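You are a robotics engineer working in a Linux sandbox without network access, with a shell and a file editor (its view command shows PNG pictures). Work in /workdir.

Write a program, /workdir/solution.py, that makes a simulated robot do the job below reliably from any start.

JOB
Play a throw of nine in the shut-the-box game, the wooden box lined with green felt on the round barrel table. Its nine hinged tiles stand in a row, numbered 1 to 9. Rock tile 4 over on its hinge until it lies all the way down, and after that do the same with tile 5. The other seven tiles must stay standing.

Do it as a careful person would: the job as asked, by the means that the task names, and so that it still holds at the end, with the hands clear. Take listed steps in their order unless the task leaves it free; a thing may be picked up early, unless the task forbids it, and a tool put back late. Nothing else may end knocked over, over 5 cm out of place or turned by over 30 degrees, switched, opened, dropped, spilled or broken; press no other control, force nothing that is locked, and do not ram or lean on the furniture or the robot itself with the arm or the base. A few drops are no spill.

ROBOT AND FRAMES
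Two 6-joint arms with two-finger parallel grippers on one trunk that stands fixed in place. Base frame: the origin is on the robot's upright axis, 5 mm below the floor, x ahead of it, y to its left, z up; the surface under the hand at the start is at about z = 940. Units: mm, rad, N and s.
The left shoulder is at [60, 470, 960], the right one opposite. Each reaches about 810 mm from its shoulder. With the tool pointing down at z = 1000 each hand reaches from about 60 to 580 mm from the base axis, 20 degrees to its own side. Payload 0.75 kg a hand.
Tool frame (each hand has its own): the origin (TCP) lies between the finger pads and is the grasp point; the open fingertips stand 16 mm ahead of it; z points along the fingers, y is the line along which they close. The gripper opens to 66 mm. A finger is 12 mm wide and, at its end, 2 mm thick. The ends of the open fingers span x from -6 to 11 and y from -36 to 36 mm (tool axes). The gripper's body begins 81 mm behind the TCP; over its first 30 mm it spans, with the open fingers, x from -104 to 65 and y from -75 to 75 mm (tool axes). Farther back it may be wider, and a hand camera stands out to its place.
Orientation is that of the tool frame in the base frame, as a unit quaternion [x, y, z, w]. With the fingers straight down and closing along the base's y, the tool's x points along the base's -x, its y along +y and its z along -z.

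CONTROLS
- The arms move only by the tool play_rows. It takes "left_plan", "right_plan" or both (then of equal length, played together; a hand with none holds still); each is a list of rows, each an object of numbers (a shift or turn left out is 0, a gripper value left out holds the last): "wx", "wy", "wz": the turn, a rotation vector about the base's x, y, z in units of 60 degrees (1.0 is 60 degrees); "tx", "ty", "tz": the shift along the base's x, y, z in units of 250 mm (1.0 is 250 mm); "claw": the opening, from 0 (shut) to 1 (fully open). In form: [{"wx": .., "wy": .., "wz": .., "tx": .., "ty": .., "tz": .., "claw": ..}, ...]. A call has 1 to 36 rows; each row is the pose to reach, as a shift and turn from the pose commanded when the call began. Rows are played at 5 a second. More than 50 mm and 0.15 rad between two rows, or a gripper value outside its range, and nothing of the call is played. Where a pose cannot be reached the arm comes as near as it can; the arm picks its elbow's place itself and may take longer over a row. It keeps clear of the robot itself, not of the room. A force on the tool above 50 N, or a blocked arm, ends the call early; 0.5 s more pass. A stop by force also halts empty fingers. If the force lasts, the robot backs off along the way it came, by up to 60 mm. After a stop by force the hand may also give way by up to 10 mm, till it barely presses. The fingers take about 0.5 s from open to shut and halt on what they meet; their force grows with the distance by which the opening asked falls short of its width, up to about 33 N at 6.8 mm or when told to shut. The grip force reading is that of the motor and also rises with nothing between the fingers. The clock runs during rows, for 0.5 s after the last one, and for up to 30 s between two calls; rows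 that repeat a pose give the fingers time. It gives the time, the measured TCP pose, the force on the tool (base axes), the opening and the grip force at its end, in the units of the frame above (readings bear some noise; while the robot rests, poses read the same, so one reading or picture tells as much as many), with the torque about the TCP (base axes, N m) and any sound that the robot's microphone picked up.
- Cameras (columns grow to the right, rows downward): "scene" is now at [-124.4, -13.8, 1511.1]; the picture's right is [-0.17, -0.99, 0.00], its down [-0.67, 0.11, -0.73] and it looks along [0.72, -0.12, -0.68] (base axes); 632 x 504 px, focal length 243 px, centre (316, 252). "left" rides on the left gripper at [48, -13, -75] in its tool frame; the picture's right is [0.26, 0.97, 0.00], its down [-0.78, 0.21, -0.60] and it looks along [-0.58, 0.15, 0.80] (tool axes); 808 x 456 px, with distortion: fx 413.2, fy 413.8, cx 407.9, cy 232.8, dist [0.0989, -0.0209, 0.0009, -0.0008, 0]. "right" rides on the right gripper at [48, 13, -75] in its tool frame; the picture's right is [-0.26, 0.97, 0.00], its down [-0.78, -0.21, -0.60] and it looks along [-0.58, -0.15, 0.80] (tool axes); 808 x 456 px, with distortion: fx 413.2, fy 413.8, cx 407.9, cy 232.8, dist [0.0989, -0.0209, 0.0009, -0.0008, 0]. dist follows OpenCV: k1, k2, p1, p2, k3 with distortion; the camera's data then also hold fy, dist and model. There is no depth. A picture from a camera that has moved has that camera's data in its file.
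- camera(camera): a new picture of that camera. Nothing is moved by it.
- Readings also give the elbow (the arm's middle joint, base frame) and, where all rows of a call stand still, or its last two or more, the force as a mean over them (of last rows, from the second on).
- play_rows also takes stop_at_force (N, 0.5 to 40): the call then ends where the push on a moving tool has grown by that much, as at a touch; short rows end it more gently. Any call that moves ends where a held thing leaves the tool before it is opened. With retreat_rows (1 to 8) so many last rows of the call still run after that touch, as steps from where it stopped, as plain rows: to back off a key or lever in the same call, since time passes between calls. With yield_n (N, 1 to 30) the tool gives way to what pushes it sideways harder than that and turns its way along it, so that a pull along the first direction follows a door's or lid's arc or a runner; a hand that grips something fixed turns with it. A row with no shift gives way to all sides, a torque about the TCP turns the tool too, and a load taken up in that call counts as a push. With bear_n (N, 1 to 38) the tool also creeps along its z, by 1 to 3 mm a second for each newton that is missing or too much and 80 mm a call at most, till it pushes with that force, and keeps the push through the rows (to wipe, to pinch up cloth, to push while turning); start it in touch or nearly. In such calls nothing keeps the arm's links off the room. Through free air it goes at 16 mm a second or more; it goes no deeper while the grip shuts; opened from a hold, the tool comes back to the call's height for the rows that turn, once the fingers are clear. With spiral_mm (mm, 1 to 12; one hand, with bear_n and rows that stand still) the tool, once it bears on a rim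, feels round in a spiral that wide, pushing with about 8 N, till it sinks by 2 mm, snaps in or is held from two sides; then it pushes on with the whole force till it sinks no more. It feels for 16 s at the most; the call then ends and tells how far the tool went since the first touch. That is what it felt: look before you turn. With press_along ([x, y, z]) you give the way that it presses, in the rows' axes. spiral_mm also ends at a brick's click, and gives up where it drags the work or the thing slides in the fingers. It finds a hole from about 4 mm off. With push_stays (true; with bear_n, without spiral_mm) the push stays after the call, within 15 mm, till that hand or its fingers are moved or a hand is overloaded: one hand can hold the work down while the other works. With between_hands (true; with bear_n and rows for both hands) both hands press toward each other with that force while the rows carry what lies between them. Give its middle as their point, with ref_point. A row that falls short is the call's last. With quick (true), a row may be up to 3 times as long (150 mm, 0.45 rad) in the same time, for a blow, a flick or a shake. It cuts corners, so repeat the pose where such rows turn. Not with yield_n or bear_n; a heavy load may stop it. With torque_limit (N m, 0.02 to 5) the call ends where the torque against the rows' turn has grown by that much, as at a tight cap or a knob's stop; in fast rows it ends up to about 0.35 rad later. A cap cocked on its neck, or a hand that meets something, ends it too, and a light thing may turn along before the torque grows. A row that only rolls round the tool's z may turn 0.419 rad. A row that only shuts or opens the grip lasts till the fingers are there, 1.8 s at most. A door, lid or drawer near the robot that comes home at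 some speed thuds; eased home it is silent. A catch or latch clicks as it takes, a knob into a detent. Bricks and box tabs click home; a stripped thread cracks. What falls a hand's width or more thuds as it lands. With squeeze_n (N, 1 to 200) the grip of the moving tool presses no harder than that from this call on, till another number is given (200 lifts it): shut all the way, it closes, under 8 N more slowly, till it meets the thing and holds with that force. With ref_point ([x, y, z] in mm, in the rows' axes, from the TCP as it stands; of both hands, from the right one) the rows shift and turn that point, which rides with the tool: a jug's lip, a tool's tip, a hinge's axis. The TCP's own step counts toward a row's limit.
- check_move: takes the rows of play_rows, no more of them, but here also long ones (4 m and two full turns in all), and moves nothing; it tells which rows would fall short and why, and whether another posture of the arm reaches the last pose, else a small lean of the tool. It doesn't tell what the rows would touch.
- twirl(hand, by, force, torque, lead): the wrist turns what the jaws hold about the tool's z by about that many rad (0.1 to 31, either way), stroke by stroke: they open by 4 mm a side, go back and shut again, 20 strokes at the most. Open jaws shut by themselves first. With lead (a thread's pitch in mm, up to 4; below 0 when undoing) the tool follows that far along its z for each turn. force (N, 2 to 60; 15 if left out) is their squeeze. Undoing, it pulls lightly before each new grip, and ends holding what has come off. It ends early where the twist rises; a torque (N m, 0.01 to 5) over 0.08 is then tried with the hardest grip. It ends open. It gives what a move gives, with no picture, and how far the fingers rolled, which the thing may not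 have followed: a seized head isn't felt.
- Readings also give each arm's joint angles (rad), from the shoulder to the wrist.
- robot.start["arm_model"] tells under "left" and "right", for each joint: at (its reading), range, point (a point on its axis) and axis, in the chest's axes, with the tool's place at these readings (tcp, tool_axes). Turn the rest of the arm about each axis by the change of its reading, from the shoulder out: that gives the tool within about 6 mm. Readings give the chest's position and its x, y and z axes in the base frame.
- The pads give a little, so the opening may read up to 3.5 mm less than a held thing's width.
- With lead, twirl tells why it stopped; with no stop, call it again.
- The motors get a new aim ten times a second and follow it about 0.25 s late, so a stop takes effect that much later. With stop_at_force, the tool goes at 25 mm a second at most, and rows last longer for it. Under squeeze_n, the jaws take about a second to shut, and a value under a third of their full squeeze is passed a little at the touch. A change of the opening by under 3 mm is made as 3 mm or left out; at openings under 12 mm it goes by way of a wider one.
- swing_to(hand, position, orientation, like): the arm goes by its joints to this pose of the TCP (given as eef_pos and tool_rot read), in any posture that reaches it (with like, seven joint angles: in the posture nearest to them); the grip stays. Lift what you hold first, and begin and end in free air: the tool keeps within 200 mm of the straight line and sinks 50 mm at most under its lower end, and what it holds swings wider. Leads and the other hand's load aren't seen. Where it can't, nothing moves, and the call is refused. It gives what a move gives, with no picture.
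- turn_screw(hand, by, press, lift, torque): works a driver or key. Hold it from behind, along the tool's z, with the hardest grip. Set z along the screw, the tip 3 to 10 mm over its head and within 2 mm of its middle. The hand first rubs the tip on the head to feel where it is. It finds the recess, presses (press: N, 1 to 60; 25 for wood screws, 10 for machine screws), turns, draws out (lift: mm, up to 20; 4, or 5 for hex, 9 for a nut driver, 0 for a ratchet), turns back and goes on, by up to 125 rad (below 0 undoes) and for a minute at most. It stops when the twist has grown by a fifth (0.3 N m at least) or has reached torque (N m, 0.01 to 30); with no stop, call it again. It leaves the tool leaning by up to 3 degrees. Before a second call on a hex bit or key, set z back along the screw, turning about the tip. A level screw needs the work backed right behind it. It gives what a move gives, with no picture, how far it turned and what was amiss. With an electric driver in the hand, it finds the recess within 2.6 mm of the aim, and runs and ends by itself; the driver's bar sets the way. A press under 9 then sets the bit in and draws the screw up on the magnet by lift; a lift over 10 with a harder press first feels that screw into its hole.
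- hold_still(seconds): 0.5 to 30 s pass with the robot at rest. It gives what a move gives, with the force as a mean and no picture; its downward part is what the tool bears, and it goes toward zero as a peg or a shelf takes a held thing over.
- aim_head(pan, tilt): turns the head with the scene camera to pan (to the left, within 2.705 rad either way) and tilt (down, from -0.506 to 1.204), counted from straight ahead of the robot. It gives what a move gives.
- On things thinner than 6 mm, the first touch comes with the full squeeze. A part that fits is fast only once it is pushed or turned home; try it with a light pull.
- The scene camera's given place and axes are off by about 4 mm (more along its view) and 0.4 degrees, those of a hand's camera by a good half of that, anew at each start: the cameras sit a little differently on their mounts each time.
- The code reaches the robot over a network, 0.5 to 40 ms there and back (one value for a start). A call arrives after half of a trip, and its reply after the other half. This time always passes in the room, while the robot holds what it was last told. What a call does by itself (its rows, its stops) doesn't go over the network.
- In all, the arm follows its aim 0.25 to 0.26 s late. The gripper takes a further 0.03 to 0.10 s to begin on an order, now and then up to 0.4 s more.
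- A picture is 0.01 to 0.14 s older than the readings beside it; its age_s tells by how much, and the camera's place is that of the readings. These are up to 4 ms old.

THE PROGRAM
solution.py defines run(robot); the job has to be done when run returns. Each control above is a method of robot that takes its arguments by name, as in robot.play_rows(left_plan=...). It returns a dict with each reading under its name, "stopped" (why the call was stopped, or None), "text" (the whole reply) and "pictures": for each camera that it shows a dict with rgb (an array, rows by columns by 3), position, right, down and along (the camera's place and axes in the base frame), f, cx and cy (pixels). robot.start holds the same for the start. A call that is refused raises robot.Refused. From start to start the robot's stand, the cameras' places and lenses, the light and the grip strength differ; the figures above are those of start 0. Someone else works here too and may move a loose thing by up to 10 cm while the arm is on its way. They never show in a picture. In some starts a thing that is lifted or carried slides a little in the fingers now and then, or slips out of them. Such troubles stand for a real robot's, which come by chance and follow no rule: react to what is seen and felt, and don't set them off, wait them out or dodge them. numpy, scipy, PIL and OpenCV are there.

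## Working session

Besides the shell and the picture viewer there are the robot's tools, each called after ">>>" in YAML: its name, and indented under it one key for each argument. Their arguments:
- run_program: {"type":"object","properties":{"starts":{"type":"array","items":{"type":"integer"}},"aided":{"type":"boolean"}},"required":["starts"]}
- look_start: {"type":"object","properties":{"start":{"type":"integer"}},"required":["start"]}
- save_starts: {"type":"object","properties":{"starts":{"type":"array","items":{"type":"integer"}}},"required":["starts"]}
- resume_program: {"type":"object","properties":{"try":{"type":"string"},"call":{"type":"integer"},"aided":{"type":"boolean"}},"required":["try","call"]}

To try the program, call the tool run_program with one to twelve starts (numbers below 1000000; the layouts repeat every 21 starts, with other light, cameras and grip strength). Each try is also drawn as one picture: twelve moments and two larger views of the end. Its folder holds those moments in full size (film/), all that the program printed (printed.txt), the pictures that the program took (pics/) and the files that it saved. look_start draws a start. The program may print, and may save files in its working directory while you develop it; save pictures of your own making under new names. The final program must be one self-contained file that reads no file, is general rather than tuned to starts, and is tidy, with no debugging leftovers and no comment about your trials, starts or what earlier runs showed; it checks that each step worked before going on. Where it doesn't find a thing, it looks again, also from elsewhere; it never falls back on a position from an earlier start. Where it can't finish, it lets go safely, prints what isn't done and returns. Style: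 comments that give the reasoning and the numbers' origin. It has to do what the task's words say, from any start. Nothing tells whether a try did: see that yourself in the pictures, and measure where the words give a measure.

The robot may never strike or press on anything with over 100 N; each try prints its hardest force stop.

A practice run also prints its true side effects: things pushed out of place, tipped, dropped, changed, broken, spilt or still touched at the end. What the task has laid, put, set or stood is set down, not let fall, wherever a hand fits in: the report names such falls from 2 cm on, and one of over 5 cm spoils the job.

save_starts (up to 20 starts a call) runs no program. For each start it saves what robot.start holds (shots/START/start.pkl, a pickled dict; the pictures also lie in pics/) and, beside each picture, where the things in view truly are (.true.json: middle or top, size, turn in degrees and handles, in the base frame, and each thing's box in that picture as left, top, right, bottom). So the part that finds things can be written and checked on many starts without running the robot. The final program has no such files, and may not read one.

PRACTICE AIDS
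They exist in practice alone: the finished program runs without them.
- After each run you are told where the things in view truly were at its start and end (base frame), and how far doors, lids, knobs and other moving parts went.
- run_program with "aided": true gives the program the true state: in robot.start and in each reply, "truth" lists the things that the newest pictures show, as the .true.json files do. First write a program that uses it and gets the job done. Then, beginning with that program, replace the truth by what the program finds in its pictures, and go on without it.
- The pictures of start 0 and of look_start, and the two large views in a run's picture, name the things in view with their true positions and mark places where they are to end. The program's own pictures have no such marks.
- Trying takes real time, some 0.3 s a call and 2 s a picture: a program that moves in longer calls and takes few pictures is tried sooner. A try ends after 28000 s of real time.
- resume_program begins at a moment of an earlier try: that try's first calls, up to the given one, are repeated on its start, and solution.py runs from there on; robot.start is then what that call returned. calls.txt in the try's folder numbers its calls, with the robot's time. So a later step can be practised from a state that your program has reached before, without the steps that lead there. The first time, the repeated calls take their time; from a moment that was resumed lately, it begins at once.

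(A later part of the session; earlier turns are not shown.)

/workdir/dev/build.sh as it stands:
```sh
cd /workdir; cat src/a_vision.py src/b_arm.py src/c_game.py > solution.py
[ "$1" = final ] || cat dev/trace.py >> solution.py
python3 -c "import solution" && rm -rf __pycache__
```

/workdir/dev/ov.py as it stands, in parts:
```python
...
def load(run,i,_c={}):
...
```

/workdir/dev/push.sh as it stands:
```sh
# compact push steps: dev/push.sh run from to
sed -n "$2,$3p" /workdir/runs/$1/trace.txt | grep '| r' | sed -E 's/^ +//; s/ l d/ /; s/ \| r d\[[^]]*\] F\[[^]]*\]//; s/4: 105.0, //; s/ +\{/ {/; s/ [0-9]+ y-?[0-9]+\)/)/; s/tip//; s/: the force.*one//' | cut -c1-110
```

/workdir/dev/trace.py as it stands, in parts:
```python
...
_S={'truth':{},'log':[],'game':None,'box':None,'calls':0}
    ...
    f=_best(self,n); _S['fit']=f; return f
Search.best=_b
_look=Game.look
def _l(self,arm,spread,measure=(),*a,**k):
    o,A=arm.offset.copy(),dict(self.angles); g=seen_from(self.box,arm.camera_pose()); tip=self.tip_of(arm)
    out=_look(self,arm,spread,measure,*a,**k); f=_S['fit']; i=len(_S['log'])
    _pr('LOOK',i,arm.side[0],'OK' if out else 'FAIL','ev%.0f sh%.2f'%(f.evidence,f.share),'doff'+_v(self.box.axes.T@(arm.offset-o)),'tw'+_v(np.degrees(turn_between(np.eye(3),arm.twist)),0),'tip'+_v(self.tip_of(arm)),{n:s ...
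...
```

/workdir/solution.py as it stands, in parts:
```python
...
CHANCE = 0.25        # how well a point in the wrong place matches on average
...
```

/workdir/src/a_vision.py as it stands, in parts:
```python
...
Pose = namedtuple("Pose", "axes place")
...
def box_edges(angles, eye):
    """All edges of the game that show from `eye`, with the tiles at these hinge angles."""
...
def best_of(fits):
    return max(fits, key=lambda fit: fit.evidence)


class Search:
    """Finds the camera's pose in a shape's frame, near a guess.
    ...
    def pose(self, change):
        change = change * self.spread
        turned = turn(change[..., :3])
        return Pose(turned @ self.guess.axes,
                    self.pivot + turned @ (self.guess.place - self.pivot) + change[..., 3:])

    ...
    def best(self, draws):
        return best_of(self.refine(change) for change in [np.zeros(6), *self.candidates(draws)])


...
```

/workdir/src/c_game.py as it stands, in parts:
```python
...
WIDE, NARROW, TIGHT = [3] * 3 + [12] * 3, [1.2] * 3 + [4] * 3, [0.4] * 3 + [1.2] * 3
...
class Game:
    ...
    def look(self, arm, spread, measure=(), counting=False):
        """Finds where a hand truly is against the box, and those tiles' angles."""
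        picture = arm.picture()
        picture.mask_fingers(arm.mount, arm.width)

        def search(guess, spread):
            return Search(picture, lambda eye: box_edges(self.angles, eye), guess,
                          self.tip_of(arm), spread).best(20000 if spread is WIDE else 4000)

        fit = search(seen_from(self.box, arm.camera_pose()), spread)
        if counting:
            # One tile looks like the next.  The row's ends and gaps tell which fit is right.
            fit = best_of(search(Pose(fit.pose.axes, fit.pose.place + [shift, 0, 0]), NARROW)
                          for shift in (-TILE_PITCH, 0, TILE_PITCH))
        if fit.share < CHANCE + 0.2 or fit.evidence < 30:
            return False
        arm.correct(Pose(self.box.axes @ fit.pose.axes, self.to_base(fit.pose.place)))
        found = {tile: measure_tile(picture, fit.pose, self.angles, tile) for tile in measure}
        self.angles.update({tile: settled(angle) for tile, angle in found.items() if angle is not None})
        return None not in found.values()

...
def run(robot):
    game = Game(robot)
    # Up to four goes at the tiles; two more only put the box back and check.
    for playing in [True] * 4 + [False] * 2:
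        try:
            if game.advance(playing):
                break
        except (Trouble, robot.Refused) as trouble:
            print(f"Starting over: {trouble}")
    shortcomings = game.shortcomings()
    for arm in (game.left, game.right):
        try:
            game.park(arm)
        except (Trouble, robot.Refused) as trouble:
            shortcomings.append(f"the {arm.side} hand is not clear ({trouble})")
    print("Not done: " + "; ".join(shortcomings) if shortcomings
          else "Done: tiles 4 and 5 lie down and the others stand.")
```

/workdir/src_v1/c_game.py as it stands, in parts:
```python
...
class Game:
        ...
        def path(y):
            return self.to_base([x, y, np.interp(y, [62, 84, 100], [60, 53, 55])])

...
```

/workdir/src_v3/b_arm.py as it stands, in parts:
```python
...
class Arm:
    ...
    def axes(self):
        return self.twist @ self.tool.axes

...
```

```bash
cd /workdir; python3 dev/sum.py 023 | sed -E 's/ \| Done.*//; s/\} [0-9]+ -?[0-9]+ 9.*/}/; s/ +/ /g; s/105.0/D/g' | cut -c1-140
```

```text
# 023_start218
 stroke 4 @32 steps 31 Fmax [33. 38.] x -34..-30 zmax 54 end [-30. 24. 29.] minsh 0.51 fails 0 {4: D}
 stroke 5 @98 steps 29 Fmax [31. 39.] x -4..2 zmax 53 end [ 1. 22. 28.] minsh 0.52 fails 0 {4: D, 5: D}
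 surveys r0.71 l0.58 l0.56{4: D} l0.50{5: D} r0.57{4: D, 5: D} | find 0.54 0.52 0.51 0.52 0.58
# 023_start224
 stroke 4 @36 steps 26 Fmax [33. 36.] x -36..-29 zmax 54 end [-30. 27. 29.] minsh 0.52 fails 0 {4: D}
 stroke 5 @98 steps 30 Fmax [38. 46.] x -1..3 zmax 52 end [ 2. 27. 29.] minsh 0.51 fails 0 {4: D, 5: D}
 surveys r0.70 l0.59 l0.56{4: D} l0.48{5: D} r0.57{4: D, 5: D} | find 0.57 0.52 0.54 0.54 0.61
# 023_start229
 stroke 4 @36 steps 34 Fmax [36. 38.] x -33..-29 zmax 54 end [-30. 29. 27.] minsh 0.52 fails 0 {4: D}
 stroke 5 @109 steps 31 Fmax [32. 39.] x -3..2 zmax 53 end [ 1. 26. 29.] minsh 0.53 fails 0 {4: D, 5: D}
 surveys r0.73 l0.61 l0.59{4: D} l0.52{5: D} r0.60{4: D, 5: D} | find 0.58 0.54 0.54 0.56 0.59
# 023_start233
 stroke 4 @35 steps 32 Fmax [35. 36.] x -33..-30 zmax 55 end [-33. 23. 30.] minsh 0.53 fails 0 {4: D}
 stroke 5 @102 steps 31 Fmax [33. 38.] x -2..1 zmax 52 end [-2. 20. 28.] minsh 0.54 fails 0 {4: D, 5: D}
 surveys r0.71 l0.62 l0.60{4: D} l0.50{5: D} r0.58{4: D, 5: D} | find 0.47 0.45 0.45 0.42 0.47
# 023_start247
 stroke 4 @42 steps 31 Fmax [45. 42.] x -33..-29 zmax 56 end [-30. 28. 28.] minsh 0.47 fails 0 {4: D}
 stroke 5 @112 steps 26 Fmax [38. 45.] x -3..3 zmax 54 end [-1. 65. 50.] minsh 0.6 fails 0 {4: D, 5: 44.0}
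 stroke 5 @175 steps 35 Fmax [37. 44.] x -2..3 zmax 57 end [ 2. 28. 28.] minsh 0.56 fails 0 {4: D, 5: D}
 surveys r0.72 l0.65 l0.62{4: D} l0.55{5: 44.0} l0.54{5: D} r0.59{4: D, 5: D} | find 0.59 0.55 0.54 0.55 0.62
# 023_start259
 stroke 4 @36 steps 38 Fmax [44. 36.] x -32..-27 zmax 56 end [-29. 34. 29.] minsh 0.54 fails 0 {4: D}
 stroke 5 @112 steps 39 Fmax [34. 39.] x -1..3 zmax 54 end [ 2. 33. 28.] minsh 0.53 fails 0 {4: D, 5: D}
 surveys r0.71 l0.61 l0.61{4: D} l0.54{5: D} r0.59{4: D, 5: D} | find 0.60 0.56 0.53 0.54 0.62
```

```bash
cd /workdir; sh dev/push.sh 023_start247 112 170 | awk 'NR>9' | cut -c1-75
```

```text
128 [-3 -5 -1] [-0.0 81.1 53.7] F[-22 30 -3] {5: 6.7}(521 3)
130 [-0 -4 -0] [0.8 78.5 53.1] F[-20 31 -3] {5: 10.4}(521 3)
131 [-1 -3 0] [1.2 77.2 52.9] F[-19 31 -3] {5: 12.4}(521 3)
133 [0 -2 0] [0.8 74.6 53.0] F[-21 32 -3] {5: 15.8}(521 3)
134 [-0 -3 0] [0.9 71.3 53.3] F[-20 30 -3] {5: 20.8}(521 3)
136 [-1 -3 0] [2.0 69.1 52.2] F[-20 30 -4] {5: 24.6}(521 3)
137 [-1 -2 -0] [2.8 69.1 51.8] F[-20 31 -4] {5: 24.7}(521 3)
139 [-2 -1 -0] [3.1 67.8 51.1] F[2 14 7] {5: 26.2}(522 3)
140 [-4 -3 -0] [3.2 68.0 51.1] F[0 19 3] {5: 26.2}(522 3)
142 [-3 -2 -0] [2.6 67.4 50.9] F[12 11 6] {5: 27.0}(522 3)
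143 [-4 -3 0] [0.4 66.6 48.0] F[20 5 12] {5: 29.4}(522 3)
145 [-3 -3 1] [0.2 66.2 48.0] F[13 13 6] {5: 29.5}(522 3)
146 [-3 -3 2] [0.2 66.2 47.9] F[11 17 4] {5: 29.5}(522 3)
148 [-2 -3 1] [0.3 66.2 48.0] F[-7 32 -5] {5: 29.6}(522 3)
149 [-3 -3 2] [-0.8 66.4 49.1] F[-4 32 -3] {5: 29.6}(522 3)
151 [-1 -3 0] [-1.1 64.8 49.7] F[6 24 4] {5: 31.6}(522 3)
152 [43 46 -4] [-3.1 62.2 49.4] F[-8 6 0] {5: 44.0}(522 3)
```

```bash
cd /workdir; cat > dev/t_moved.py <<'E'
import sys,time; sys.path.insert(0,'/workdir/dev')
from ov import *
from multiprocessing import Pool
cv2.setNumThreads(1)
SP=[3,3,3,12,12,12]; NA=[1.2]*3+[4]*3
def job(a):
    run,i=a; e,p=load(run,i); g=Pose(*e['guess']); f=Pose(*e['fit']); out=[]
    loc=g.axes.T@(e['tip']-g.place); tip=f.place+f.axes@loc; E=lambda eye: box_edges(e['angles'],eye)
    for d in ((0,90),(0,-90),(0,45),(0,-45),(60,60),(-25,20)):
        s=np.array([*d,0.])
        if i==0:
            fit=Search(p,E,Pose(f.axes,f.place+s),tip+s,SP).best(20000)
            fit=best_of(Search(p,E,Pose(fit.pose.axes,fit.pose.place+[34*k,0,0]),tip+s,NA).best(4000) for k in (-1,0,1))
        else: fit=Search(p,E,Pose(f.axes,f.place+s),tip+s,NA).best(4000)
        er=fit.pose.place+fit.pose.axes@loc-tip
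        out.append('ok' if np.linalg.norm(er)<4 else '%.2f(%.0f,%.0f,%.0f)'%(fit.share,*er))
    return run[-6:],i,'%.2f'%(e['share']),*out
jobs=[(r,i) for i in (0,1,2) for r in ('023_start224','023_start233','019_start53','018_start25','018_start22')]
with Pool(2) as P:
    for r in P.imap(job,jobs): print(*r,flush=True)
E
time OMP_NUM_THREADS=1 python3 dev/t_moved.py
```

```text
art224 0 0.70 0.30(35,93,-14) 0.35(-49,-42,10) 0.76(-34,0,0) 0.76(-34,-0,-0) 0.70(34,0,-0) 0.76(-34,0,0)
art233 0 0.71 0.35(30,81,-17) 0.27(-27,-84,33) 0.77(-34,1,0) 0.78(-34,-0,0) 0.64(35,3,7) 0.78(-34,-0,0)
tart53 0 0.73 0.34(-43,95,-12) 0.33(-3,-103,-48) 0.76(-34,-0,1) 0.76(-34,-0,1) ok 0.76(-34,-0,1)
tart25 0 0.76 0.35(36,92,-28) 0.39(-12,-36,-0) 0.78(-34,0,0) 0.78(-34,-0,0) ok 0.78(-34,-0,0)
tart22 0 0.73 0.20(-1,88,3) 0.36(-26,-49,19) 0.76(-34,0,-0) 0.76(-34,0,0) ok 0.75(-34,0,-0)
art224 1 0.76 0.16(-1,102,3) 0.49(-0,-91,-1) 0.14(3,39,0) 0.23(-0,-44,0) 0.16(57,54,-3) 0.62(-26,2,7)
art233 1 0.84 0.20(-4,102,3) 0.51(0,-91,-1) 0.18(3,48,-1) 0.24(-0,-45,1) 0.14(59,54,-3) 0.66(-25,2,6)
tart53 1 0.78 0.21(-2,102,-6) 0.44(0,-91,-0) 0.19(3,38,-0) 0.26(-0,-45,0) 0.18(58,54,-2) 0.65(-32,3,3)
tart25 1 0.84 0.19(0,102,4) 0.49(0,-91,-1) 0.18(3,47,-1) 0.25(-0,-45,1) 0.20(57,59,-14) 0.73(-22,3,2)
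tart22 1 0.81 0.21(2,100,-6) 0.50(-0,-91,-1) 0.20(1,39,1) 0.29(-0,-45,0) 0.21(56,58,-7) 0.65(-27,2,8)
art224 2 0.76 0.25(2,103,8) 0.51(0,-89,1) 0.19(-2,47,4) 0.16(-0,-45,0) 0.16(62,56,-4) 0.76(-23,1,2)
art233 2 0.76 0.31(1,100,-16) 0.54(-0,-89,1) 0.18(-1,49,1) 0.18(-0,-45,-0) 0.26(59,72,-14) 0.54(-25,15,4)
tart53 2 0.73 0.27(-6,102,-13) 0.52(-0,-88,2) 0.20(-2,49,3) 0.20(-0,-44,0) 0.27(60,67,-15) 0.51(-25,13,-9)
tart25 2 0.77 0.26(1,102,8) 0.59(-0,-89,1) 0.20(-1,49,0) 0.19(0,-45,0) 0.23(58,63,-13) 0.70(-29,1,2)
tart22 2 0.76 0.19(0,90,-0) 0.56(0,-89,2) 0.21(-0,49,2) 0.27(-0,-45,0) 0.19(60,60,0) 0.53(-25,13,-10)
real	1m36.799s
user	2m58.967s
sys	0m0.876s
```

```bash
cd /workdir; python3 - <<'E'
p='src/c_game.py'; s=open(p).read()
def rep(a,b):
    global s
    assert s.count(a)==1,(s.count(a),a)
    s=s.replace(a,b)
rep('''        if fit.share < CHANCE + 0.2 or fit.evidence < 30:
''','''        # The wider the search, the better the best of its wrong poses matches.
        if fit.share < CHANCE + (0.2 if spread is WIDE else 0.13) or fit.evidence < 30:
''')
rep("Up to four goes","Up to five goes"); rep("[True] * 4","[True] * 5")
open(p,'w').write(s)
p='dev/trace.py'; s=open(p).read()
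rep("Search.best=_b\n","Search.best=_b\n_bo=best_of\ndef best_of(f):\n    _S['fit']=_bo(f); return _S['fit']\n")
open(p,'w').write(s)
E
sh dev/build.sh; rm -f trace.txt; cat >> solution.py <<'E'
_bad=[(0,-90,0),(70,55,0)]
_loc=Game.locate
def _lo(self):
    _loc(self)
    if _bad and not self.holding: self.box=Pose(self.box.axes,self.box.place+_bad.pop(0))
Game.locate=_lo
_cut=[18,72,200,50,96]
_be=bearings
def bearings(*a):
    an,ah,asd=_be(*a)
    if _cut and (an>=_cut[0]):
        _cut.pop(0); return an,ah,asd+[20,0,0]
    if _cut and _cut[0]==200 and a[0].tips[0,0]>-10: _cut.pop(0)
    return an,ah,asd
E
python3 - <<'E'
import pickle,glob,numpy as np
ev=[(round(e['ev']),round(e['share'],2)) for d in glob.glob('/workdir/runs/01[89]*')+glob.glob('/workdir/runs/023*') for e in pickle.load(open(d+'/log.pkl','rb'))]
print(len(ev),sorted(ev)[:6])
E
```

```text
886 [(42, np.float64(0.55)), (44, np.float64(0.54)), (50, np.float64(0.53)), (52, np.float64(0.47)), (53, np.float64(0.51)), (53, np.float64(0.52))]
```

>>> run_program:
  starts: [6,61]
  aided: true

```text
start 6: the program ran to its end; ended at 553 s after 470 calls; force stops 0; side effects: none; picture: runs/024_start6/film.png
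truly, at the start (base frame, mm): number four tile middle [551.0, -55.0, 982.0], turned to -0.0 degrees (shut 0.0, open 105.0); number five tile middle [585.0, -58.0, 982.0], turned to -0.0 degrees (shut 0.0, open 105.0); cork coaster middle [411.0, 206.0, 941.0], turned 176.0 degrees; number one tile middle [450.0, -49.0, 982.0], turned to -0.0 degrees (shut 0.0, open 105.0); number two tile middle [483.0, -51.0, 982.0], turned to -0.0 degrees (shut 0.0, open 105.0); number three tile middle [517.0, -53.0, 982.0], turned to -0.0 degrees (shut 0.0, open 105.0); die middle [538.0, -172.0, 956.0], turned -159.0 degrees; dice game middle [581.0, -125.0, 955.0], turned -4.0 degrees; number six tile middle [619.0, -60.0, 982.0], turned to -0.0 degrees (shut 0.0, open 105.0); die middle [629.0, -158.0, 956.0], turned -119.0 degrees; number seven tile middle [653.0, -62.0, 982.0], turned to -0.0 degrees (shut 0.0, open 105.0); table menu middle [654.0, 242.0, 1018.0], turned -154.0 degrees
truly, at the end (base frame, mm): number four tile middle [553.0, -85.0, 964.0], turned to 105.0 degrees (shut 0.0, open 105.0); number five tile middle [587.0, -88.0, 964.0], turned to 105.0 degrees (shut 0.0, open 105.0); cork coaster middle [411.0, 206.0, 941.0], turned 176.0 degrees; die middle [542.0, -173.0, 956.0], turned -159.0 degrees; number one tile middle [453.0, -50.0, 982.0], turned to -0.0 degrees (shut 0.0, open 105.0); number two tile middle [487.0, -53.0, 982.0], turned to -0.0 degrees (shut 0.0, open 105.0); table menu middle [654.0, 242.0, 1018.0], turned -154.0 degrees
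truly, parts that move: number four tile turns from 0 (shut) to 105 (open) degrees: -0 at the start, -0 to 105 on the way, 105 at the end; number five tile turns from 0 (shut) to 105 (open) degrees: -0 at the start, -0 to 105 on the way, 105 at the end; number one tile turns from 0 (shut) to 105 (open) degrees: -0 at the start, -0 to -0 on the way, -0 at the end; number two tile turns from 0 (shut) to 105 (open) degrees: -0 at the start, -0 to -0 on the way, -0 at the end; number three tile turns from 0 (shut) to 105 (open) degrees: -0 at the start, -0 to -0 on the way, -0 at the end; number six tile turns from 0 (shut) to 105 (open) degrees: -0 at the start, -0 to -0 on the way, -0 at the end; number seven tile turns from 0 (shut) to 105 (open) degrees: -0 at the start, -0 to -0 on the way, -0 at the end; number eight tile turns from 0 (shut) to 105 (open) degrees: -0 at the start, -0 to -0 on the way, -0 at the end
Starting over: the right hand's camera does not make out the game
Starting over: the right hand's camera does not make out the game
Done: tiles 4 and 5 lie down and the others stand.

start 61: the program ran to its end; ended at 521 s after 420 calls; force stops 0; side effects: none; picture: runs/024_start61/film.png
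truly, at the start (base frame, mm): number four tile middle [581.0, 4.0, 973.0], turned to -0.0 degrees (shut 0.0, open 105.0); number five tile middle [615.0, 3.0, 973.0], turned to -0.0 degrees (shut 0.0, open 105.0); number one tile middle [479.0, 6.0, 973.0], turned to -0.0 degrees (shut 0.0, open 105.0); cork coaster middle [431.0, 260.0, 933.0], turned 179.0 degrees; number two tile middle [513.0, 5.0, 973.0], turned to -0.0 degrees (shut 0.0, open 105.0); number three tile middle [547.0, 5.0, 973.0], turned to -0.0 degrees (shut 0.0, open 105.0); die middle [572.0, -113.0, 947.0], turned -156.0 degrees; dice game middle [613.0, -64.0, 946.0], turned -1.0 degrees; number six tile middle [649.0, 2.0, 973.0], turned to -0.0 degrees (shut 0.0, open 105.0); die middle [663.0, -95.0, 947.0], turned -116.0 degrees
truly, at the end (base frame, mm): number four tile middle [587.0, -15.0, 955.0], turned to 105.0 degrees (shut 0.0, open 105.0); number five tile middle [621.0, -16.0, 955.0], turned to 105.0 degrees (shut 0.0, open 105.0); cork coaster middle [431.0, 260.0, 933.0], turned 179.0 degrees; table menu middle [672.0, 305.0, 1009.0], turned -151.0 degrees
truly, parts that move: number four tile turns from 0 (shut) to 105 (open) degrees: -0 at the start, -0 to 105 on the way, 105 at the end; number five tile turns from 0 (shut) to 105 (open) degrees: -0 at the start, -0 to 105 on the way, 105 at the end; number one tile turns from 0 (shut) to 105 (open) degrees: -0 at the start, -0 to -0 on the way, -0 at the end; number two tile turns from 0 (shut) to 105 (open) degrees: -0 at the start, -0 to -0 on the way, -0 at the end; number three tile turns from 0 (shut) to 105 (open) degrees: -0 at the start, -0 to -0 on the way, -0 at the end; number six tile turns from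 0 (shut) to 105 (open) degrees: -0 at the start, -0 to -0 on the way, -0 at the end; number seven tile turns from 0 (shut) to 105 (open) degrees: -0 at the start, -0 to -0 on the way, -0 at the end; number eight tile turns from 0 (shut) to 105 (open) degrees: -0 at the start, -0 to -0 on the way, -0 at the end
Starting over: the right hand's camera does not make out the game
Starting over: the game has been moved
Done: tiles 4 and 5 lie down and the others stand.
```

```bash
cd /workdir; python3 dev/sum.py 024 | sed -E 's/ \| Start.*//; s/ minsh//; s/ +/ /g; s/105.0/D/g' | cut -c1-170; python3 - <<'E'
import pickle,glob,numpy as np
L=[(round(e['ev']),e['side'][0],e['spread'][0],e['tip'].round().tolist()) for d in glob.glob('/workdir/runs/01[89]*')+glob.glob('/workdir/runs/023*') for e in pickle.load(open(d+'/log.pkl','rb'))]
print(sorted(L)[:6])
E
```

```text
# 024_start6
 stroke 4 @59 steps 13 Fmax [37. 39.] x -33..-32 zmax 56 end [-33. 72. 56.] 0.63 fails 0 {4: 21.1} 496 -24 955 y-4 -> 499 -24 955 y-4
 stroke 4 @97 steps 30 Fmax [37. 39.] x -33..-28 zmax 58 end [-30. 37. 42.] 0.52 fails 0 {4: 75.8} 499 -24 955 y-4 -> 501 -24 955 y-4
 stroke 4 @162 steps 32 Fmax [41. 42.] x -34..-29 zmax 59 end [-30. 25. 28.] 0.5 fails 0 {4: D} 501 -24 955 y-4 -> 505 -24 955 y-4
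 stroke 5 @233 steps 22 Fmax [39. 41.] x -2..4 zmax 55 end [-1. 67. 43.] 0.59 fails 0 {4: D, 5: 29.9} 503 -21 955 y-5 -> 507 -22 955 y-5
 stroke 5 @289 steps 25 Fmax [37. 43.] x -9..3 zmax 58 end [-9. 37. 48.] 0.54 fails 0 {4: D, 5: 68.8} 505 -19 955 y-6 -> 507 -19 955 y-6
 stroke 5 @351 steps 26 Fmax [40. 42.] x -3..2 zmax 57 end [ 1. 24. 34.] 0.52 fails 0 {4: D, 5: 96.7} 503 -12 955 y-7 -> 506 -10 955 y-7
 stroke 5 @410 steps 33 Fmax [43. 42.] x -4..0 zmax 57 end [-1. 21. 28.] 0.58 fails 0 {4: D, 5: D} 506 -10 955 y-7 -> 509 -8 955 y-7
 surveys r0.33 r0.43 r0.37 r0.40 r0.76 l0.68 l0.75{4: 20.0} l0.74{4: 80.0} l0.76{4: D} l0.73{5: 28.5} l0.72{5: 68.0} l0.73{5: 96.5} l0.74{5: D} r0.74{4: D, 5: D} | find 0
# 024_start61
 stroke 4 @70 steps 13 Fmax [32. 37.] x -32..-30 zmax 53 end [-30. 71. 52.] 0.64 fails 0 {4: 22.7} 543 12 946 y-3 -> 548 13 946 y-3
 stroke 4 @112 steps 22 Fmax [29. 39.] x -34..-29 zmax 60 end [-33. 36. 44.] 0.59 fails 0 {4: 75.0} 548 16 946 y-3 -> 553 20 946 y-2
 stroke 4 @164 steps 33 Fmax [41. 39.] x -36..-29 zmax 57 end [-30. 24. 29.] 0.5 fails 0 {4: D} 553 20 946 y-2 -> 558 22 946 y-2
 stroke 5 @238 steps 21 Fmax [36. 40.] x -2..2 zmax 53 end [-1. 48. 50.] 0.52 fails 0 {4: D, 5: 56.6} 553 29 946 y-4 -> 560 29 946 y-4
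 stroke 5 @294 steps 29 Fmax [31. 42.] x -4..2 zmax 56 end [ 2. 27. 32.] 0.53 fails 0 {4: D, 5: 99.9} 548 41 946 y-4 -> 554 43 946 y-4
 stroke 5 @358 steps 33 Fmax [47. 45.] x -3..1 zmax 56 end [-1. 22. 28.] 0.55 fails 0 {4: D, 5: D} 554 43 946 y-4 -> 560 47 946 y-3
 surveys r0.34 r0.39 r0.78 r0.78 r0.77 l0.70 l0.72{4: 19.5} l0.71{4: 72.5} l0.69{4: D} l0.67{5: 55.0} l0.68{5: 100.0} l0.67{5: D} r0.77{4: D, 5: D} | find 0.56 0.56 0.50 
[(42, 'l', 0.4, [-30.0, 28.0, 28.0]), (44, 'l', 0.4, [-31.0, 31.0, 28.0]), (50, 'l', 0.4, [-32.0, 33.0, 39.0]), (52, 'l', 0.4, [-33.0, 36.0, 40.0]), (53, 'l', 0.4, [-34.0, 24.0, 29.0]), (53, 'l', 0.4, [-31.0, 29.0, 30.0])]
```

```bash
cd /workdir && ls && cat dev/build.sh && wc -l src/* && cat src/a_vision.py
```

```text
dev
pics
runs
shots
solution.py
src
src_v1
src_v2
src_v3
start0
cd /workdir; cat src/a_vision.py src/b_arm.py src/c_game.py > solution.py
[ "$1" = final ] || cat dev/trace.py >> solution.py
python3 -c "import solution" && rm -rf __pycache__
  428 src/a_vision.py
  198 src/b_arm.py
  372 src/c_game.py
  998 total
"""Plays a throw of nine in shut-the-box: lays down tile 4, then tile 5.

The hinges are stiffer than the box's hold on the table, so one hand alone would
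push the game away.  The right hand therefore pinches the front wall and presses
the box down, while the left hand's shut fingers rock each tile over from behind.
Where the tiles are beyond the left arm's reach, the right hand slides the box
closer first, and back to its place afterwards.

The head's camera finds the box.  The hands' cameras, matched to the box's edges,
tell where the fingers truly are and at what angle each tile stands.
"""
from collections import namedtuple

import cv2
import numpy as np
from scipy.spatial.transform import Rotation

# ---------------------------------------------------------------------------
# The game's shape
#
# Box frame (mm): origin under the box's middle, x along the row from tile 1 to
# tile 9, y from the felt ("front") to the tiles ("rear"), z up.  The sizes are
# the game's own.  Where it stands comes from the pictures alone.
# ---------------------------------------------------------------------------
BOX_HALF = np.array([170.0, 100.0])
WALL_THICK, WALL_HIGH, WALL_ROUND = 10.0, 29.5, 4.0
FLOOR_Z, FELT_END = 8.0, 15.0
TILES = range(1, 10)
TILE_PITCH, HINGE_Y, HINGE_Z = 34.0, 60.0, 22.0
TILE_WIDE, TILE_THICK, TILE_FOOT, TILE_TOP, TILE_ROUND = 26.0, 6.0, -4.0, 45.5, 0.5
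TILE_LEAN = 20.0    # degrees that a standing tile (hinge angle 0) leans to the rear
TILE_DOWN = 105.0   # hinge angle at which a tile lies on its stop

# A finger's end in the tool frame (mm).  Behind it the finger widens like a
# pyramid, up to a round knuckle on the camera's side.
TIP = np.array([8.2, 0.0, 15.2])   # the corner nearest to the camera; paths are given for it
TIP_WIDE, TIP_THICK = 9.7, 2.6
FLARE_NEAR, FLARE_FAR, FLARE_OUTER, FLARE_INNER = 0.2, 0.36, 0.44, 0.1   # per mm behind the end
OPEN_WIDTH = 66.0

POINT_SPACING = 0.012   # rad between the sample points of an edge: 5 px in a hand camera

Block = namedtuple("Block", "centre axes half rounding")
Edges = namedtuple("Edges", "points directions")
Pose = namedtuple("Pose", "axes place")
Fit = namedtuple("Fit", "pose evidence share")


def turn(rotation_vector):
    return Rotation.from_rotvec(rotation_vector).as_matrix()


def turn_between(start, end):
    return Rotation.from_matrix(end @ start.T).as_rotvec()


def tile_point(tile, angle, along, back=0.0):
    """The point `along` a tile from its hinge and `back` behind its middle plane."""
    lean = np.radians(TILE_LEAN - angle)
    return np.array([TILE_PITCH * (tile - 5),
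                     HINGE_Y + along * np.sin(lean) + back * np.cos(lean),
                     HINGE_Z + along * np.cos(lean) - back * np.sin(lean)])


def tile_block(tile, angle):
    return Block(tile_point(tile, angle, (TILE_FOOT + TILE_TOP) / 2),
                 turn([np.radians(angle - TILE_LEAN), 0, 0]),
                 np.array([TILE_WIDE, TILE_THICK, TILE_TOP - TILE_FOOT]) / 2, TILE_ROUND)


def wall_block(across, side):
    """The wall at the low (side -1) or high (side 1) end of axis `across`."""
    centre, half = np.array([0, 0, WALL_HIGH / 2]), np.r_[BOX_HALF, WALL_HIGH / 2]
    centre[across] = side * (BOX_HALF[across] - WALL_THICK / 2)
    half[across] = WALL_THICK / 2
    return Block(centre, np.eye(3), half, WALL_ROUND)


def line(start, end):
    """A straight edge as points 1 mm apart."""
    start, end = np.array(start, float), np.array(end, float)
    length = np.linalg.norm(end - start)
    direction = (end - start) / length
    steps = np.arange(0, length, 1.0)[:, None]
    return Edges(start + steps * direction, np.ones_like(steps) * direction)


def join(parts):
    parts = [Edges(np.zeros((0, 3)), np.zeros((0, 3))), *parts]
    return Edges(*(np.vstack(column) for column in zip(*parts)))


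def block_edges(block, eye, axis):
    """Those rounded edges along `axis` that face the eye."""
    parts = []
    way, radius = block.axes[:, axis], block.rounding
    reach = way * (block.half[axis] - 3 * radius)
    i, j = (axis + 1) % 3, (axis + 2) % 3
    for first in (block.axes[:, i], -block.axes[:, i]):
        for second in (block.axes[:, j], -block.axes[:, j]):
            core = (block.centre + first * (block.half[i] - radius)
                    + second * (block.half[j] - radius))
            sight = eye - core - way * ((eye - core) @ way)
            distance = np.linalg.norm(sight)
            least, most = sorted([sight @ first, sight @ second])
            if least <= radius < most:
                # An outline: it lies where the line of sight grazes the rounding.
                outward = np.cross(way, sight / distance)
                outward *= np.sign(outward @ (first + second))
            elif least > 0.25 * distance and radius <= TILE_ROUND:
                # A crease between two faces in view.  The walls' are too blunt to show.
                outward = (first + second) / np.sqrt(2)
            else:
                continue
            middle = core + radius * outward
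            if middle[2] > FLOOR_Z:
                parts.append(line(middle - reach, middle + reach))
    return join(parts)


def tile_edges(block, eye):
    return join([block_edges(block, eye, 0), block_edges(block, eye, 2)])


def visible(edges, blocks, eye):
    """Thins the points evenly as seen from `eye` and drops those that a block hides."""
    sight = edges.points - eye
    apart = np.linalg.norm(np.cross(sight, edges.directions), axis=1) / (sight ** 2).sum(1)
    kept = np.diff(np.floor(np.cumsum(apart) / POINT_SPACING), prepend=0) > 0
    edges = Edges(edges.points[kept], edges.directions[kept])
    seen = np.ones(len(edges.points), bool)
    for block in blocks:
        start = (edges.points - block.centre) @ block.axes
        way = (eye - edges.points) @ block.axes + 1e-9
        half = block.half - 0.4 * block.rounding - 0.3   # else a block hides its own outline
        bounds = np.sort([(-half - start) / way, (half - start) / way], axis=0)
        enters, leaves = bounds[0].max(1), bounds[1].min(1)
        seen &= (enters > leaves) | (leaves < 0) | (enters > 1)
    return Edges(edges.points[seen], edges.directions[seen])


def box_blocks(angles):
    return ([tile_block(tile, angle) for tile, angle in angles.items()]
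            + [wall_block(across, side) for across in (0, 1) for side in (-1, 1)])


def box_edges(angles, eye):
    """All edges of the game that show from `eye`, with the tiles at these hinge angles."""
    (x, y), (inner_x, inner_y) = BOX_HALF, BOX_HALF - WALL_THICK
    parts = [tile_edges(tile_block(tile, angle), eye) for tile, angle in angles.items()]
    for felt_y in (-inner_y, FELT_END):
        parts.append(line([10 - inner_x, felt_y, FLOOR_Z], [inner_x - 10, felt_y, FLOOR_Z]))
    for side in (-1, 1):
        parts += [block_edges(wall_block(0, side), eye, 1),
                  block_edges(wall_block(1, side), eye, 0),
                  line([side * inner_x, 10 - inner_y, FLOOR_Z],
                       [side * inner_x, FELT_END - 5, FLOOR_Z]),
                  line([side * x, 12 - y, 0], [side * x, y - 12, 0]),
                  line([12 - x, side * y, 0], [x - 12, side * y, 0])]
    return visible(join(parts), box_blocks(angles), eye)


def finger_corners(side, width, behind):
    """A finger's corners `behind` its end: near outer, near inner, far outer, far inner."""
    return np.array([[x, side * (width / 2 + y), TIP[2] - behind]
                     for x in (TIP[0] + FLARE_NEAR * behind, TIP[0] - TIP_WIDE - FLARE_FAR * behind)
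                     for y in (TIP_THICK + FLARE_OUTER * behind, FLARE_INNER * behind)])


def finger_edges(width):
    """The outlines of both open fingers as their own camera sees them."""
    parts = []
    for side in (-1, 1):
        end, front, back = (finger_corners(side, width, behind) for behind in (0, 2, 30))
        parts += [line(front[0], back[0]), line(front[3], back[3]),
                  line(0.8 * end[1] + 0.2 * end[3], 0.2 * end[1] + 0.8 * end[3])]
    return join(parts)


# ---------------------------------------------------------------------------
# Fitting a shape's edges to a picture
#
# Colours and light vary too much to go by, so only edges count.
# ---------------------------------------------------------------------------
EDGE_FLOOR = 0.02    # change of log brightness per pixel below which grain drowns an edge
EDGE_BINS = 8        # edge directions told apart in the coarse search
CHANCE = 0.25        # how well a point in the wrong place matches on average


class Picture:
    """A camera's picture without its lens distortion, with the edges in it."""

    def __init__(self, shot):
        self.focal = np.array([shot["f"], shot.get("fy", shot["f"])])
        self.centre = np.array([shot["cx"], shot["cy"]])
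        axes = np.c_[shot["right"], shot["down"], shot["along"]]
        self.pose = Pose(Rotation.from_matrix(axes).as_matrix(), np.array(shot["position"], float))
        rgb = np.asarray(shot["rgb"], np.float32)
        self.size = np.array(rgb.shape[1::-1])
        lens = np.vstack([np.c_[np.diag(self.focal), self.centre], [0, 0, 1]])
        source, _ = cv2.initUndistortRectifyMap(lens, np.array(shot.get("dist", np.zeros(5)), float),
                                                None, lens, rgb.shape[1::-1], cv2.CV_32FC2)
        self.usable = ((source > 2) & (source < self.size - 3)).all(2).astype(np.uint8)
        self.usable[[0, -1]] = self.usable[:, [0, -1]] = 0
        # In the logarithm an edge is as strong in shade as in light; the 20 tames dark grain.
        self.shade = np.log(20 + cv2.remap(rgb, source, None, cv2.INTER_LINEAR,
                                           borderMode=cv2.BORDER_REPLICATE))
        smooth = cv2.GaussianBlur(self.shade, (0, 0), 1.0)
        self.slopes = [cv2.Sobel(smooth, -1, 1, 0) / 8, cv2.Sobel(smooth, -1, 0, 1) / 8]

    def project(self, points, pose):
        """Pixels of the points; the pose may be a stack of poses."""
        seen = (points - pose.place[..., None, :]) @ pose.axes
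        depth = np.maximum(seen[..., 2:], 1.0)
        return seen[..., :2] / depth * self.focal + self.centre - 0.5

    def lookup(self, pixels):
        """Row and column of each pixel; those outside go to the unusable border."""
        whole = np.clip(pixels + 0.5, 0, self.size - 1).astype(int)
        return whole[..., 1], whole[..., 0]

    def normals(self, edges, pose):
        pixels = self.project(edges.points, pose)
        way = self.project(edges.points + 0.5 * edges.directions, pose) - pixels
        way /= np.linalg.norm(way, axis=1, keepdims=True) + 1e-9
        return pixels, np.c_[-way[:, 1], way[:, 0]]

    def mask_fingers(self, mount, width):
        """Marks what the hand's own fingers and knuckles cover as unusable."""
        for side in (-1, 1):
            blade = np.vstack([finger_corners(side, width, behind) for behind in (0, 62)])
            knuckle = np.array([[x, side * (width / 2 + y), z] for y in (0, 24)
                                for x, z in ((0, -44), (22, -44), (31, -52), (0, -68))])
            for part in (blade, knuckle):
                hull = cv2.convexHull(self.project(part, mount).astype(np.int32))
                cv2.fillConvexPoly(self.usable, hull, 0)
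                cv2.polylines(self.usable, [hull], True, 0, 12)

    def nearness(self, widths):
        """For each width (px), how near each pixel is to an edge of each direction.

        What the neighbourhood scores anyway is taken off, so that clutter doesn't attract.
        """
        gx, gy = self.slopes
        direction = 0.5 * np.arctan2(2 * (gx * gy).sum(2), (gx * gx - gy * gy).sum(2))
        strength = np.minimum(100 / EDGE_FLOOR * np.sqrt((gx * gx + gy * gy).sum(2)), 30000)
        found = cv2.Canny((strength * np.cos(direction)).astype(np.int16),
                          (strength * np.sin(direction)).astype(np.int16), 100, 200, L2gradient=True)
        maps = [[] for _ in widths]
        for index in range(EDGE_BINS):
            aligned = np.abs(np.sin(direction - np.pi * index / EDGE_BINS)) < 0.3
            distance = cv2.distanceTransform(1 - (found > 0) * aligned * self.usable, cv2.DIST_L2, 3)
            for stack, width in zip(maps, widths):
                near = np.exp(-0.5 * (np.minimum(distance, 99) / width) ** 2)
                stack.append((near - 0.7 * cv2.blur(near, (61, 61))) * self.usable)
        return np.array(maps)

    def match(self, edges, pose, width):
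        """Looks across each model edge for the nearest picture edge of its direction.

        Returns those edges' pixels, the normals, a weight from 0 to 1, and what is in view.
        """
        pixels, normals = self.normals(edges, pose)
        in_view = self.usable[self.lookup(pixels)] > 0
        if not in_view.any():
            return pixels, normals, np.zeros(len(pixels)), in_view
        steps = np.arange(-3 * width, 3 * width + 0.01, 0.5)
        probes = (pixels[:, None] + steps[:, None] * normals[:, None]).astype(np.float32)
        gx, gy = (cv2.remap(slope, probes, None, cv2.INTER_LINEAR) for slope in self.slopes)
        nx, ny = normals.T[:, :, None, None]
        across = ((gx * nx + gy * ny) ** 2).sum(2)
        askew = ((gy * nx - gx * ny) ** 2).sum(2)
        peak = (across >= np.roll(across, 1, 1)) & (across > np.roll(across, -1, 1))
        # The 16 halves the weight of an edge that runs 14 degrees off.
        quality = peak * across / (across + 16 * askew + EDGE_FLOOR ** 2)
        quality *= np.exp(-0.5 * (steps / width) ** 2) * self.usable[self.lookup(probes)]
        best = steps[quality.argmax(1)]
        return pixels + best[:, None] * normals, normals, quality.max(1) * in_view, in_view

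    def evidence(self, edges, pose):
        """How much better than chance the edges match, and the share of them that does."""
        *_, weights, in_view = self.match(edges, pose, 1.5)
        return weights.sum() - CHANCE * in_view.sum(), weights.sum() / max(in_view.sum(), 1)


def best_of(fits):
    return max(fits, key=lambda fit: fit.evidence)


class Search:
    """Finds the camera's pose in a shape's frame, near a guess.

    A change of pose is six numbers: a turn about `pivot` and a shift, each
    counted in its expected `spread` (degrees, mm).
    """

    def __init__(self, picture, edges_from, guess, pivot, spread):
        self.picture, self.edges_from, self.guess, self.pivot = picture, edges_from, guess, pivot
        self.spread = np.r_[np.radians(spread[:3]), spread[3:]]

    def pose(self, change):
        change = change * self.spread
        turned = turn(change[..., :3])
        return Pose(turned @ self.guess.axes,
                    self.pivot + turned @ (self.guess.place - self.pivot) + change[..., 3:])

    def pixel_rates(self, points, change):
        """How far the points' pixels move with each of the six numbers."""
        pixels = self.picture.project(points, self.pose(change + 0.01 * np.eye(7, 6, -1)))
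        return (pixels[1:] - pixels[0]) / 0.01

    def candidates(self, draws, count=10):
        """Scores many random poses roughly; returns the best that differ from each other."""
        picture, random = self.picture, np.random.default_rng(0)
        edges = self.edges_from(self.guess.place)
        pixels, normals = picture.normals(edges, self.guess)
        near = np.flatnonzero((np.abs(pixels - picture.size / 2) < picture.size / 2 + 60).all(1))
        if len(near) == 0:
            return []
        near = random.permutation(near)[:300]
        points = edges.points[near]
        bins = np.rint(np.arctan2(*normals[near].T[::-1]) / np.pi * EDGE_BINS).astype(int) % EDGE_BINS

        def score(changes, nearness):
            return np.concatenate([
                nearness[(bins, *picture.lookup(picture.project(points, self.pose(part))))].sum(1)
                for part in np.array_split(changes, 1 + len(changes) // 1000)])

        rough, fine = picture.nearness((6.0, 3.0))
        changes = 1.2 * random.normal(size=(draws, 6))
        changes = changes[np.argsort(-score(changes, rough))[:150]]
        # Each then climbs by random steps that move the points a few pixels.
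        rates = self.pixel_rates(points, np.zeros(6)).reshape(6, -1)
        metric = rates @ rates.T / len(points)
        for step in (4.0, 3.0, 2.0):
            stride = np.linalg.cholesky(np.linalg.inv(metric / step ** 2 + 4 * np.eye(6)))
            trials = changes[:, None] + random.normal(size=(len(changes), 25, 6)) @ stride.T
            trials[:, 0] = changes
            scores = score(trials.reshape(-1, 6), fine).reshape(len(changes), -1)
            changes = trials[np.arange(len(changes)), scores.argmax(1)]
        distinct = []
        for change in changes[np.argsort(-scores.max(1))]:
            if all((change - other) @ metric @ (change - other) > 8 ** 2 for other in distinct):
                distinct.append(change)
        return distinct[:count]

    def refine(self, change):
        """Least squares on the nearest edges, sought in an ever narrower band."""
        for width in (4, 3, 2, 2, 1.5):
            edges = self.edges_from(self.pose(change).place)
            found, normals, weights, _ = self.picture.match(edges, self.pose(change), width)
            rates = (self.pixel_rates(edges.points, change) * normals).sum(2)
            for _ in range(3):
                misses = ((found - self.picture.project(edges.points, self.pose(change))) * normals).sum(1)
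                # An edge's points err together, so each counts as if 3 px unsure.
                pull = rates * weights / (1 + (2 * misses / width) ** 2) / 3 ** 2
                change = change + np.linalg.solve(pull @ rates.T + np.eye(6), pull @ misses - change)
        pose = self.pose(change)
        evidence, share = self.picture.evidence(self.edges_from(pose.place), pose)
        # Of two poses that match alike, the one nearer to the guess is the likelier.
        return Fit(pose, evidence - change @ change, share)

    def best(self, draws):
        return best_of(self.refine(change) for change in [np.zeros(6), *self.candidates(draws)])


def measure_tile(picture, pose, angles, tile):
    """A tile's hinge angle, or None where too little of the tile shows."""
    others = box_blocks({other: angle for other, angle in angles.items() if other != tile})

    def evidence(angle):
        edges = tile_edges(tile_block(tile, angle), pose.place)
        return picture.evidence(visible(edges, others, pose.place), pose)[0]

    rough = max(np.arange(0, TILE_DOWN + 1, 1.5), key=evidence)
    angle = max(rough + np.arange(-1, 1.1, 0.5), key=evidence)
    return float(angle) if evidence(angle) > 4 else None


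def felt_spots(picture, count=3):
    """Box poses (base frame) at which a patch of the felt's size is greener than its rim."""
    cell, table = 4.0, 940.0   # mm; the felt's height is only needed roughly here
    xs, ys = np.arange(150, 1050, cell), np.arange(-550, 450, cell)
    grid = np.stack([*np.meshgrid(xs, ys), np.full((len(ys), len(xs)), table + FLOOR_Z)], -1)
    pixels = picture.project(grid.reshape(-1, 3), picture.pose).reshape(len(ys), len(xs), 2)
    green = cv2.remap(picture.shade[..., 1] - picture.shade[..., 0], pixels.astype(np.float32),
                      None, cv2.INTER_LINEAR, borderMode=cv2.BORDER_REPLICATE)
    around = np.stack(np.meshgrid(*[np.arange(-220, 221, cell)] * 2), -1)
    front = WALL_THICK - BOX_HALF[1]
    half = np.array([BOX_HALF[0] - WALL_THICK, (FELT_END - front) / 2])
    yaws, scores = np.radians(np.arange(-40, 41, 4)), []
    for yaw in yaws:
        local = around @ turn([0, 0, yaw])[:2, :2] - [0, (FELT_END + front) / 2]
        outside = (np.abs(local) - half).max(2)
        felt, rim = outside < 0, (outside > 0) & (outside < 25)
        scores.append(cv2.filter2D(green, -1, felt / felt.sum() - rim / rim.sum()))
    scores, spots = np.array(scores), []
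    for _ in range(count):
        index, row, column = np.unravel_index(scores.argmax(), scores.shape)
        spots.append(Pose(turn([0, 0, yaws[index]]), np.array([xs[column], ys[row], table])))
        scores[:, np.hypot(*(grid[..., :2] - spots[-1].place[:2]).transpose(2, 0, 1)) < 80] = -np.inf
    return spots


def seen_from(frame, pose):
    """The pose in the axes of `frame`."""
    return Pose(frame.axes.T @ pose.axes, frame.axes.T @ (pose.place - frame.place))


def frame_holding(pose, local):
    """The frame in which `pose` reads as `local`."""
    axes = pose.axes @ local.axes.T
    return Pose(axes, pose.place - axes @ local.place)


def find_box(picture, angles, expected=None):
    """The box's pose in the base frame from the head's picture, and how well it fits."""
    spots = felt_spots(picture)
    # In glare the pale wood beside the felt is just as green, so try to both sides as well.
    axes, place = spots[0]
    spots += [Pose(axes, place + shift * axes[:, 1]) for shift in (-60, -30, 30)]
    spots += [expected] if expected else []
    fit = best_of(Search(picture, lambda eye: box_edges(angles, eye), seen_from(spot, picture.pose),
                         np.zeros(3), [0.3, 0.3, 3, 10, 10, 6]).best(1000)
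                  for spot in spots)
    box = frame_holding(picture.pose, fit.pose)
    yaw = np.arctan2(box.axes[1, 0], box.axes[0, 0])
    return Pose(turn([0, 0, yaw]), box.place), fit
```

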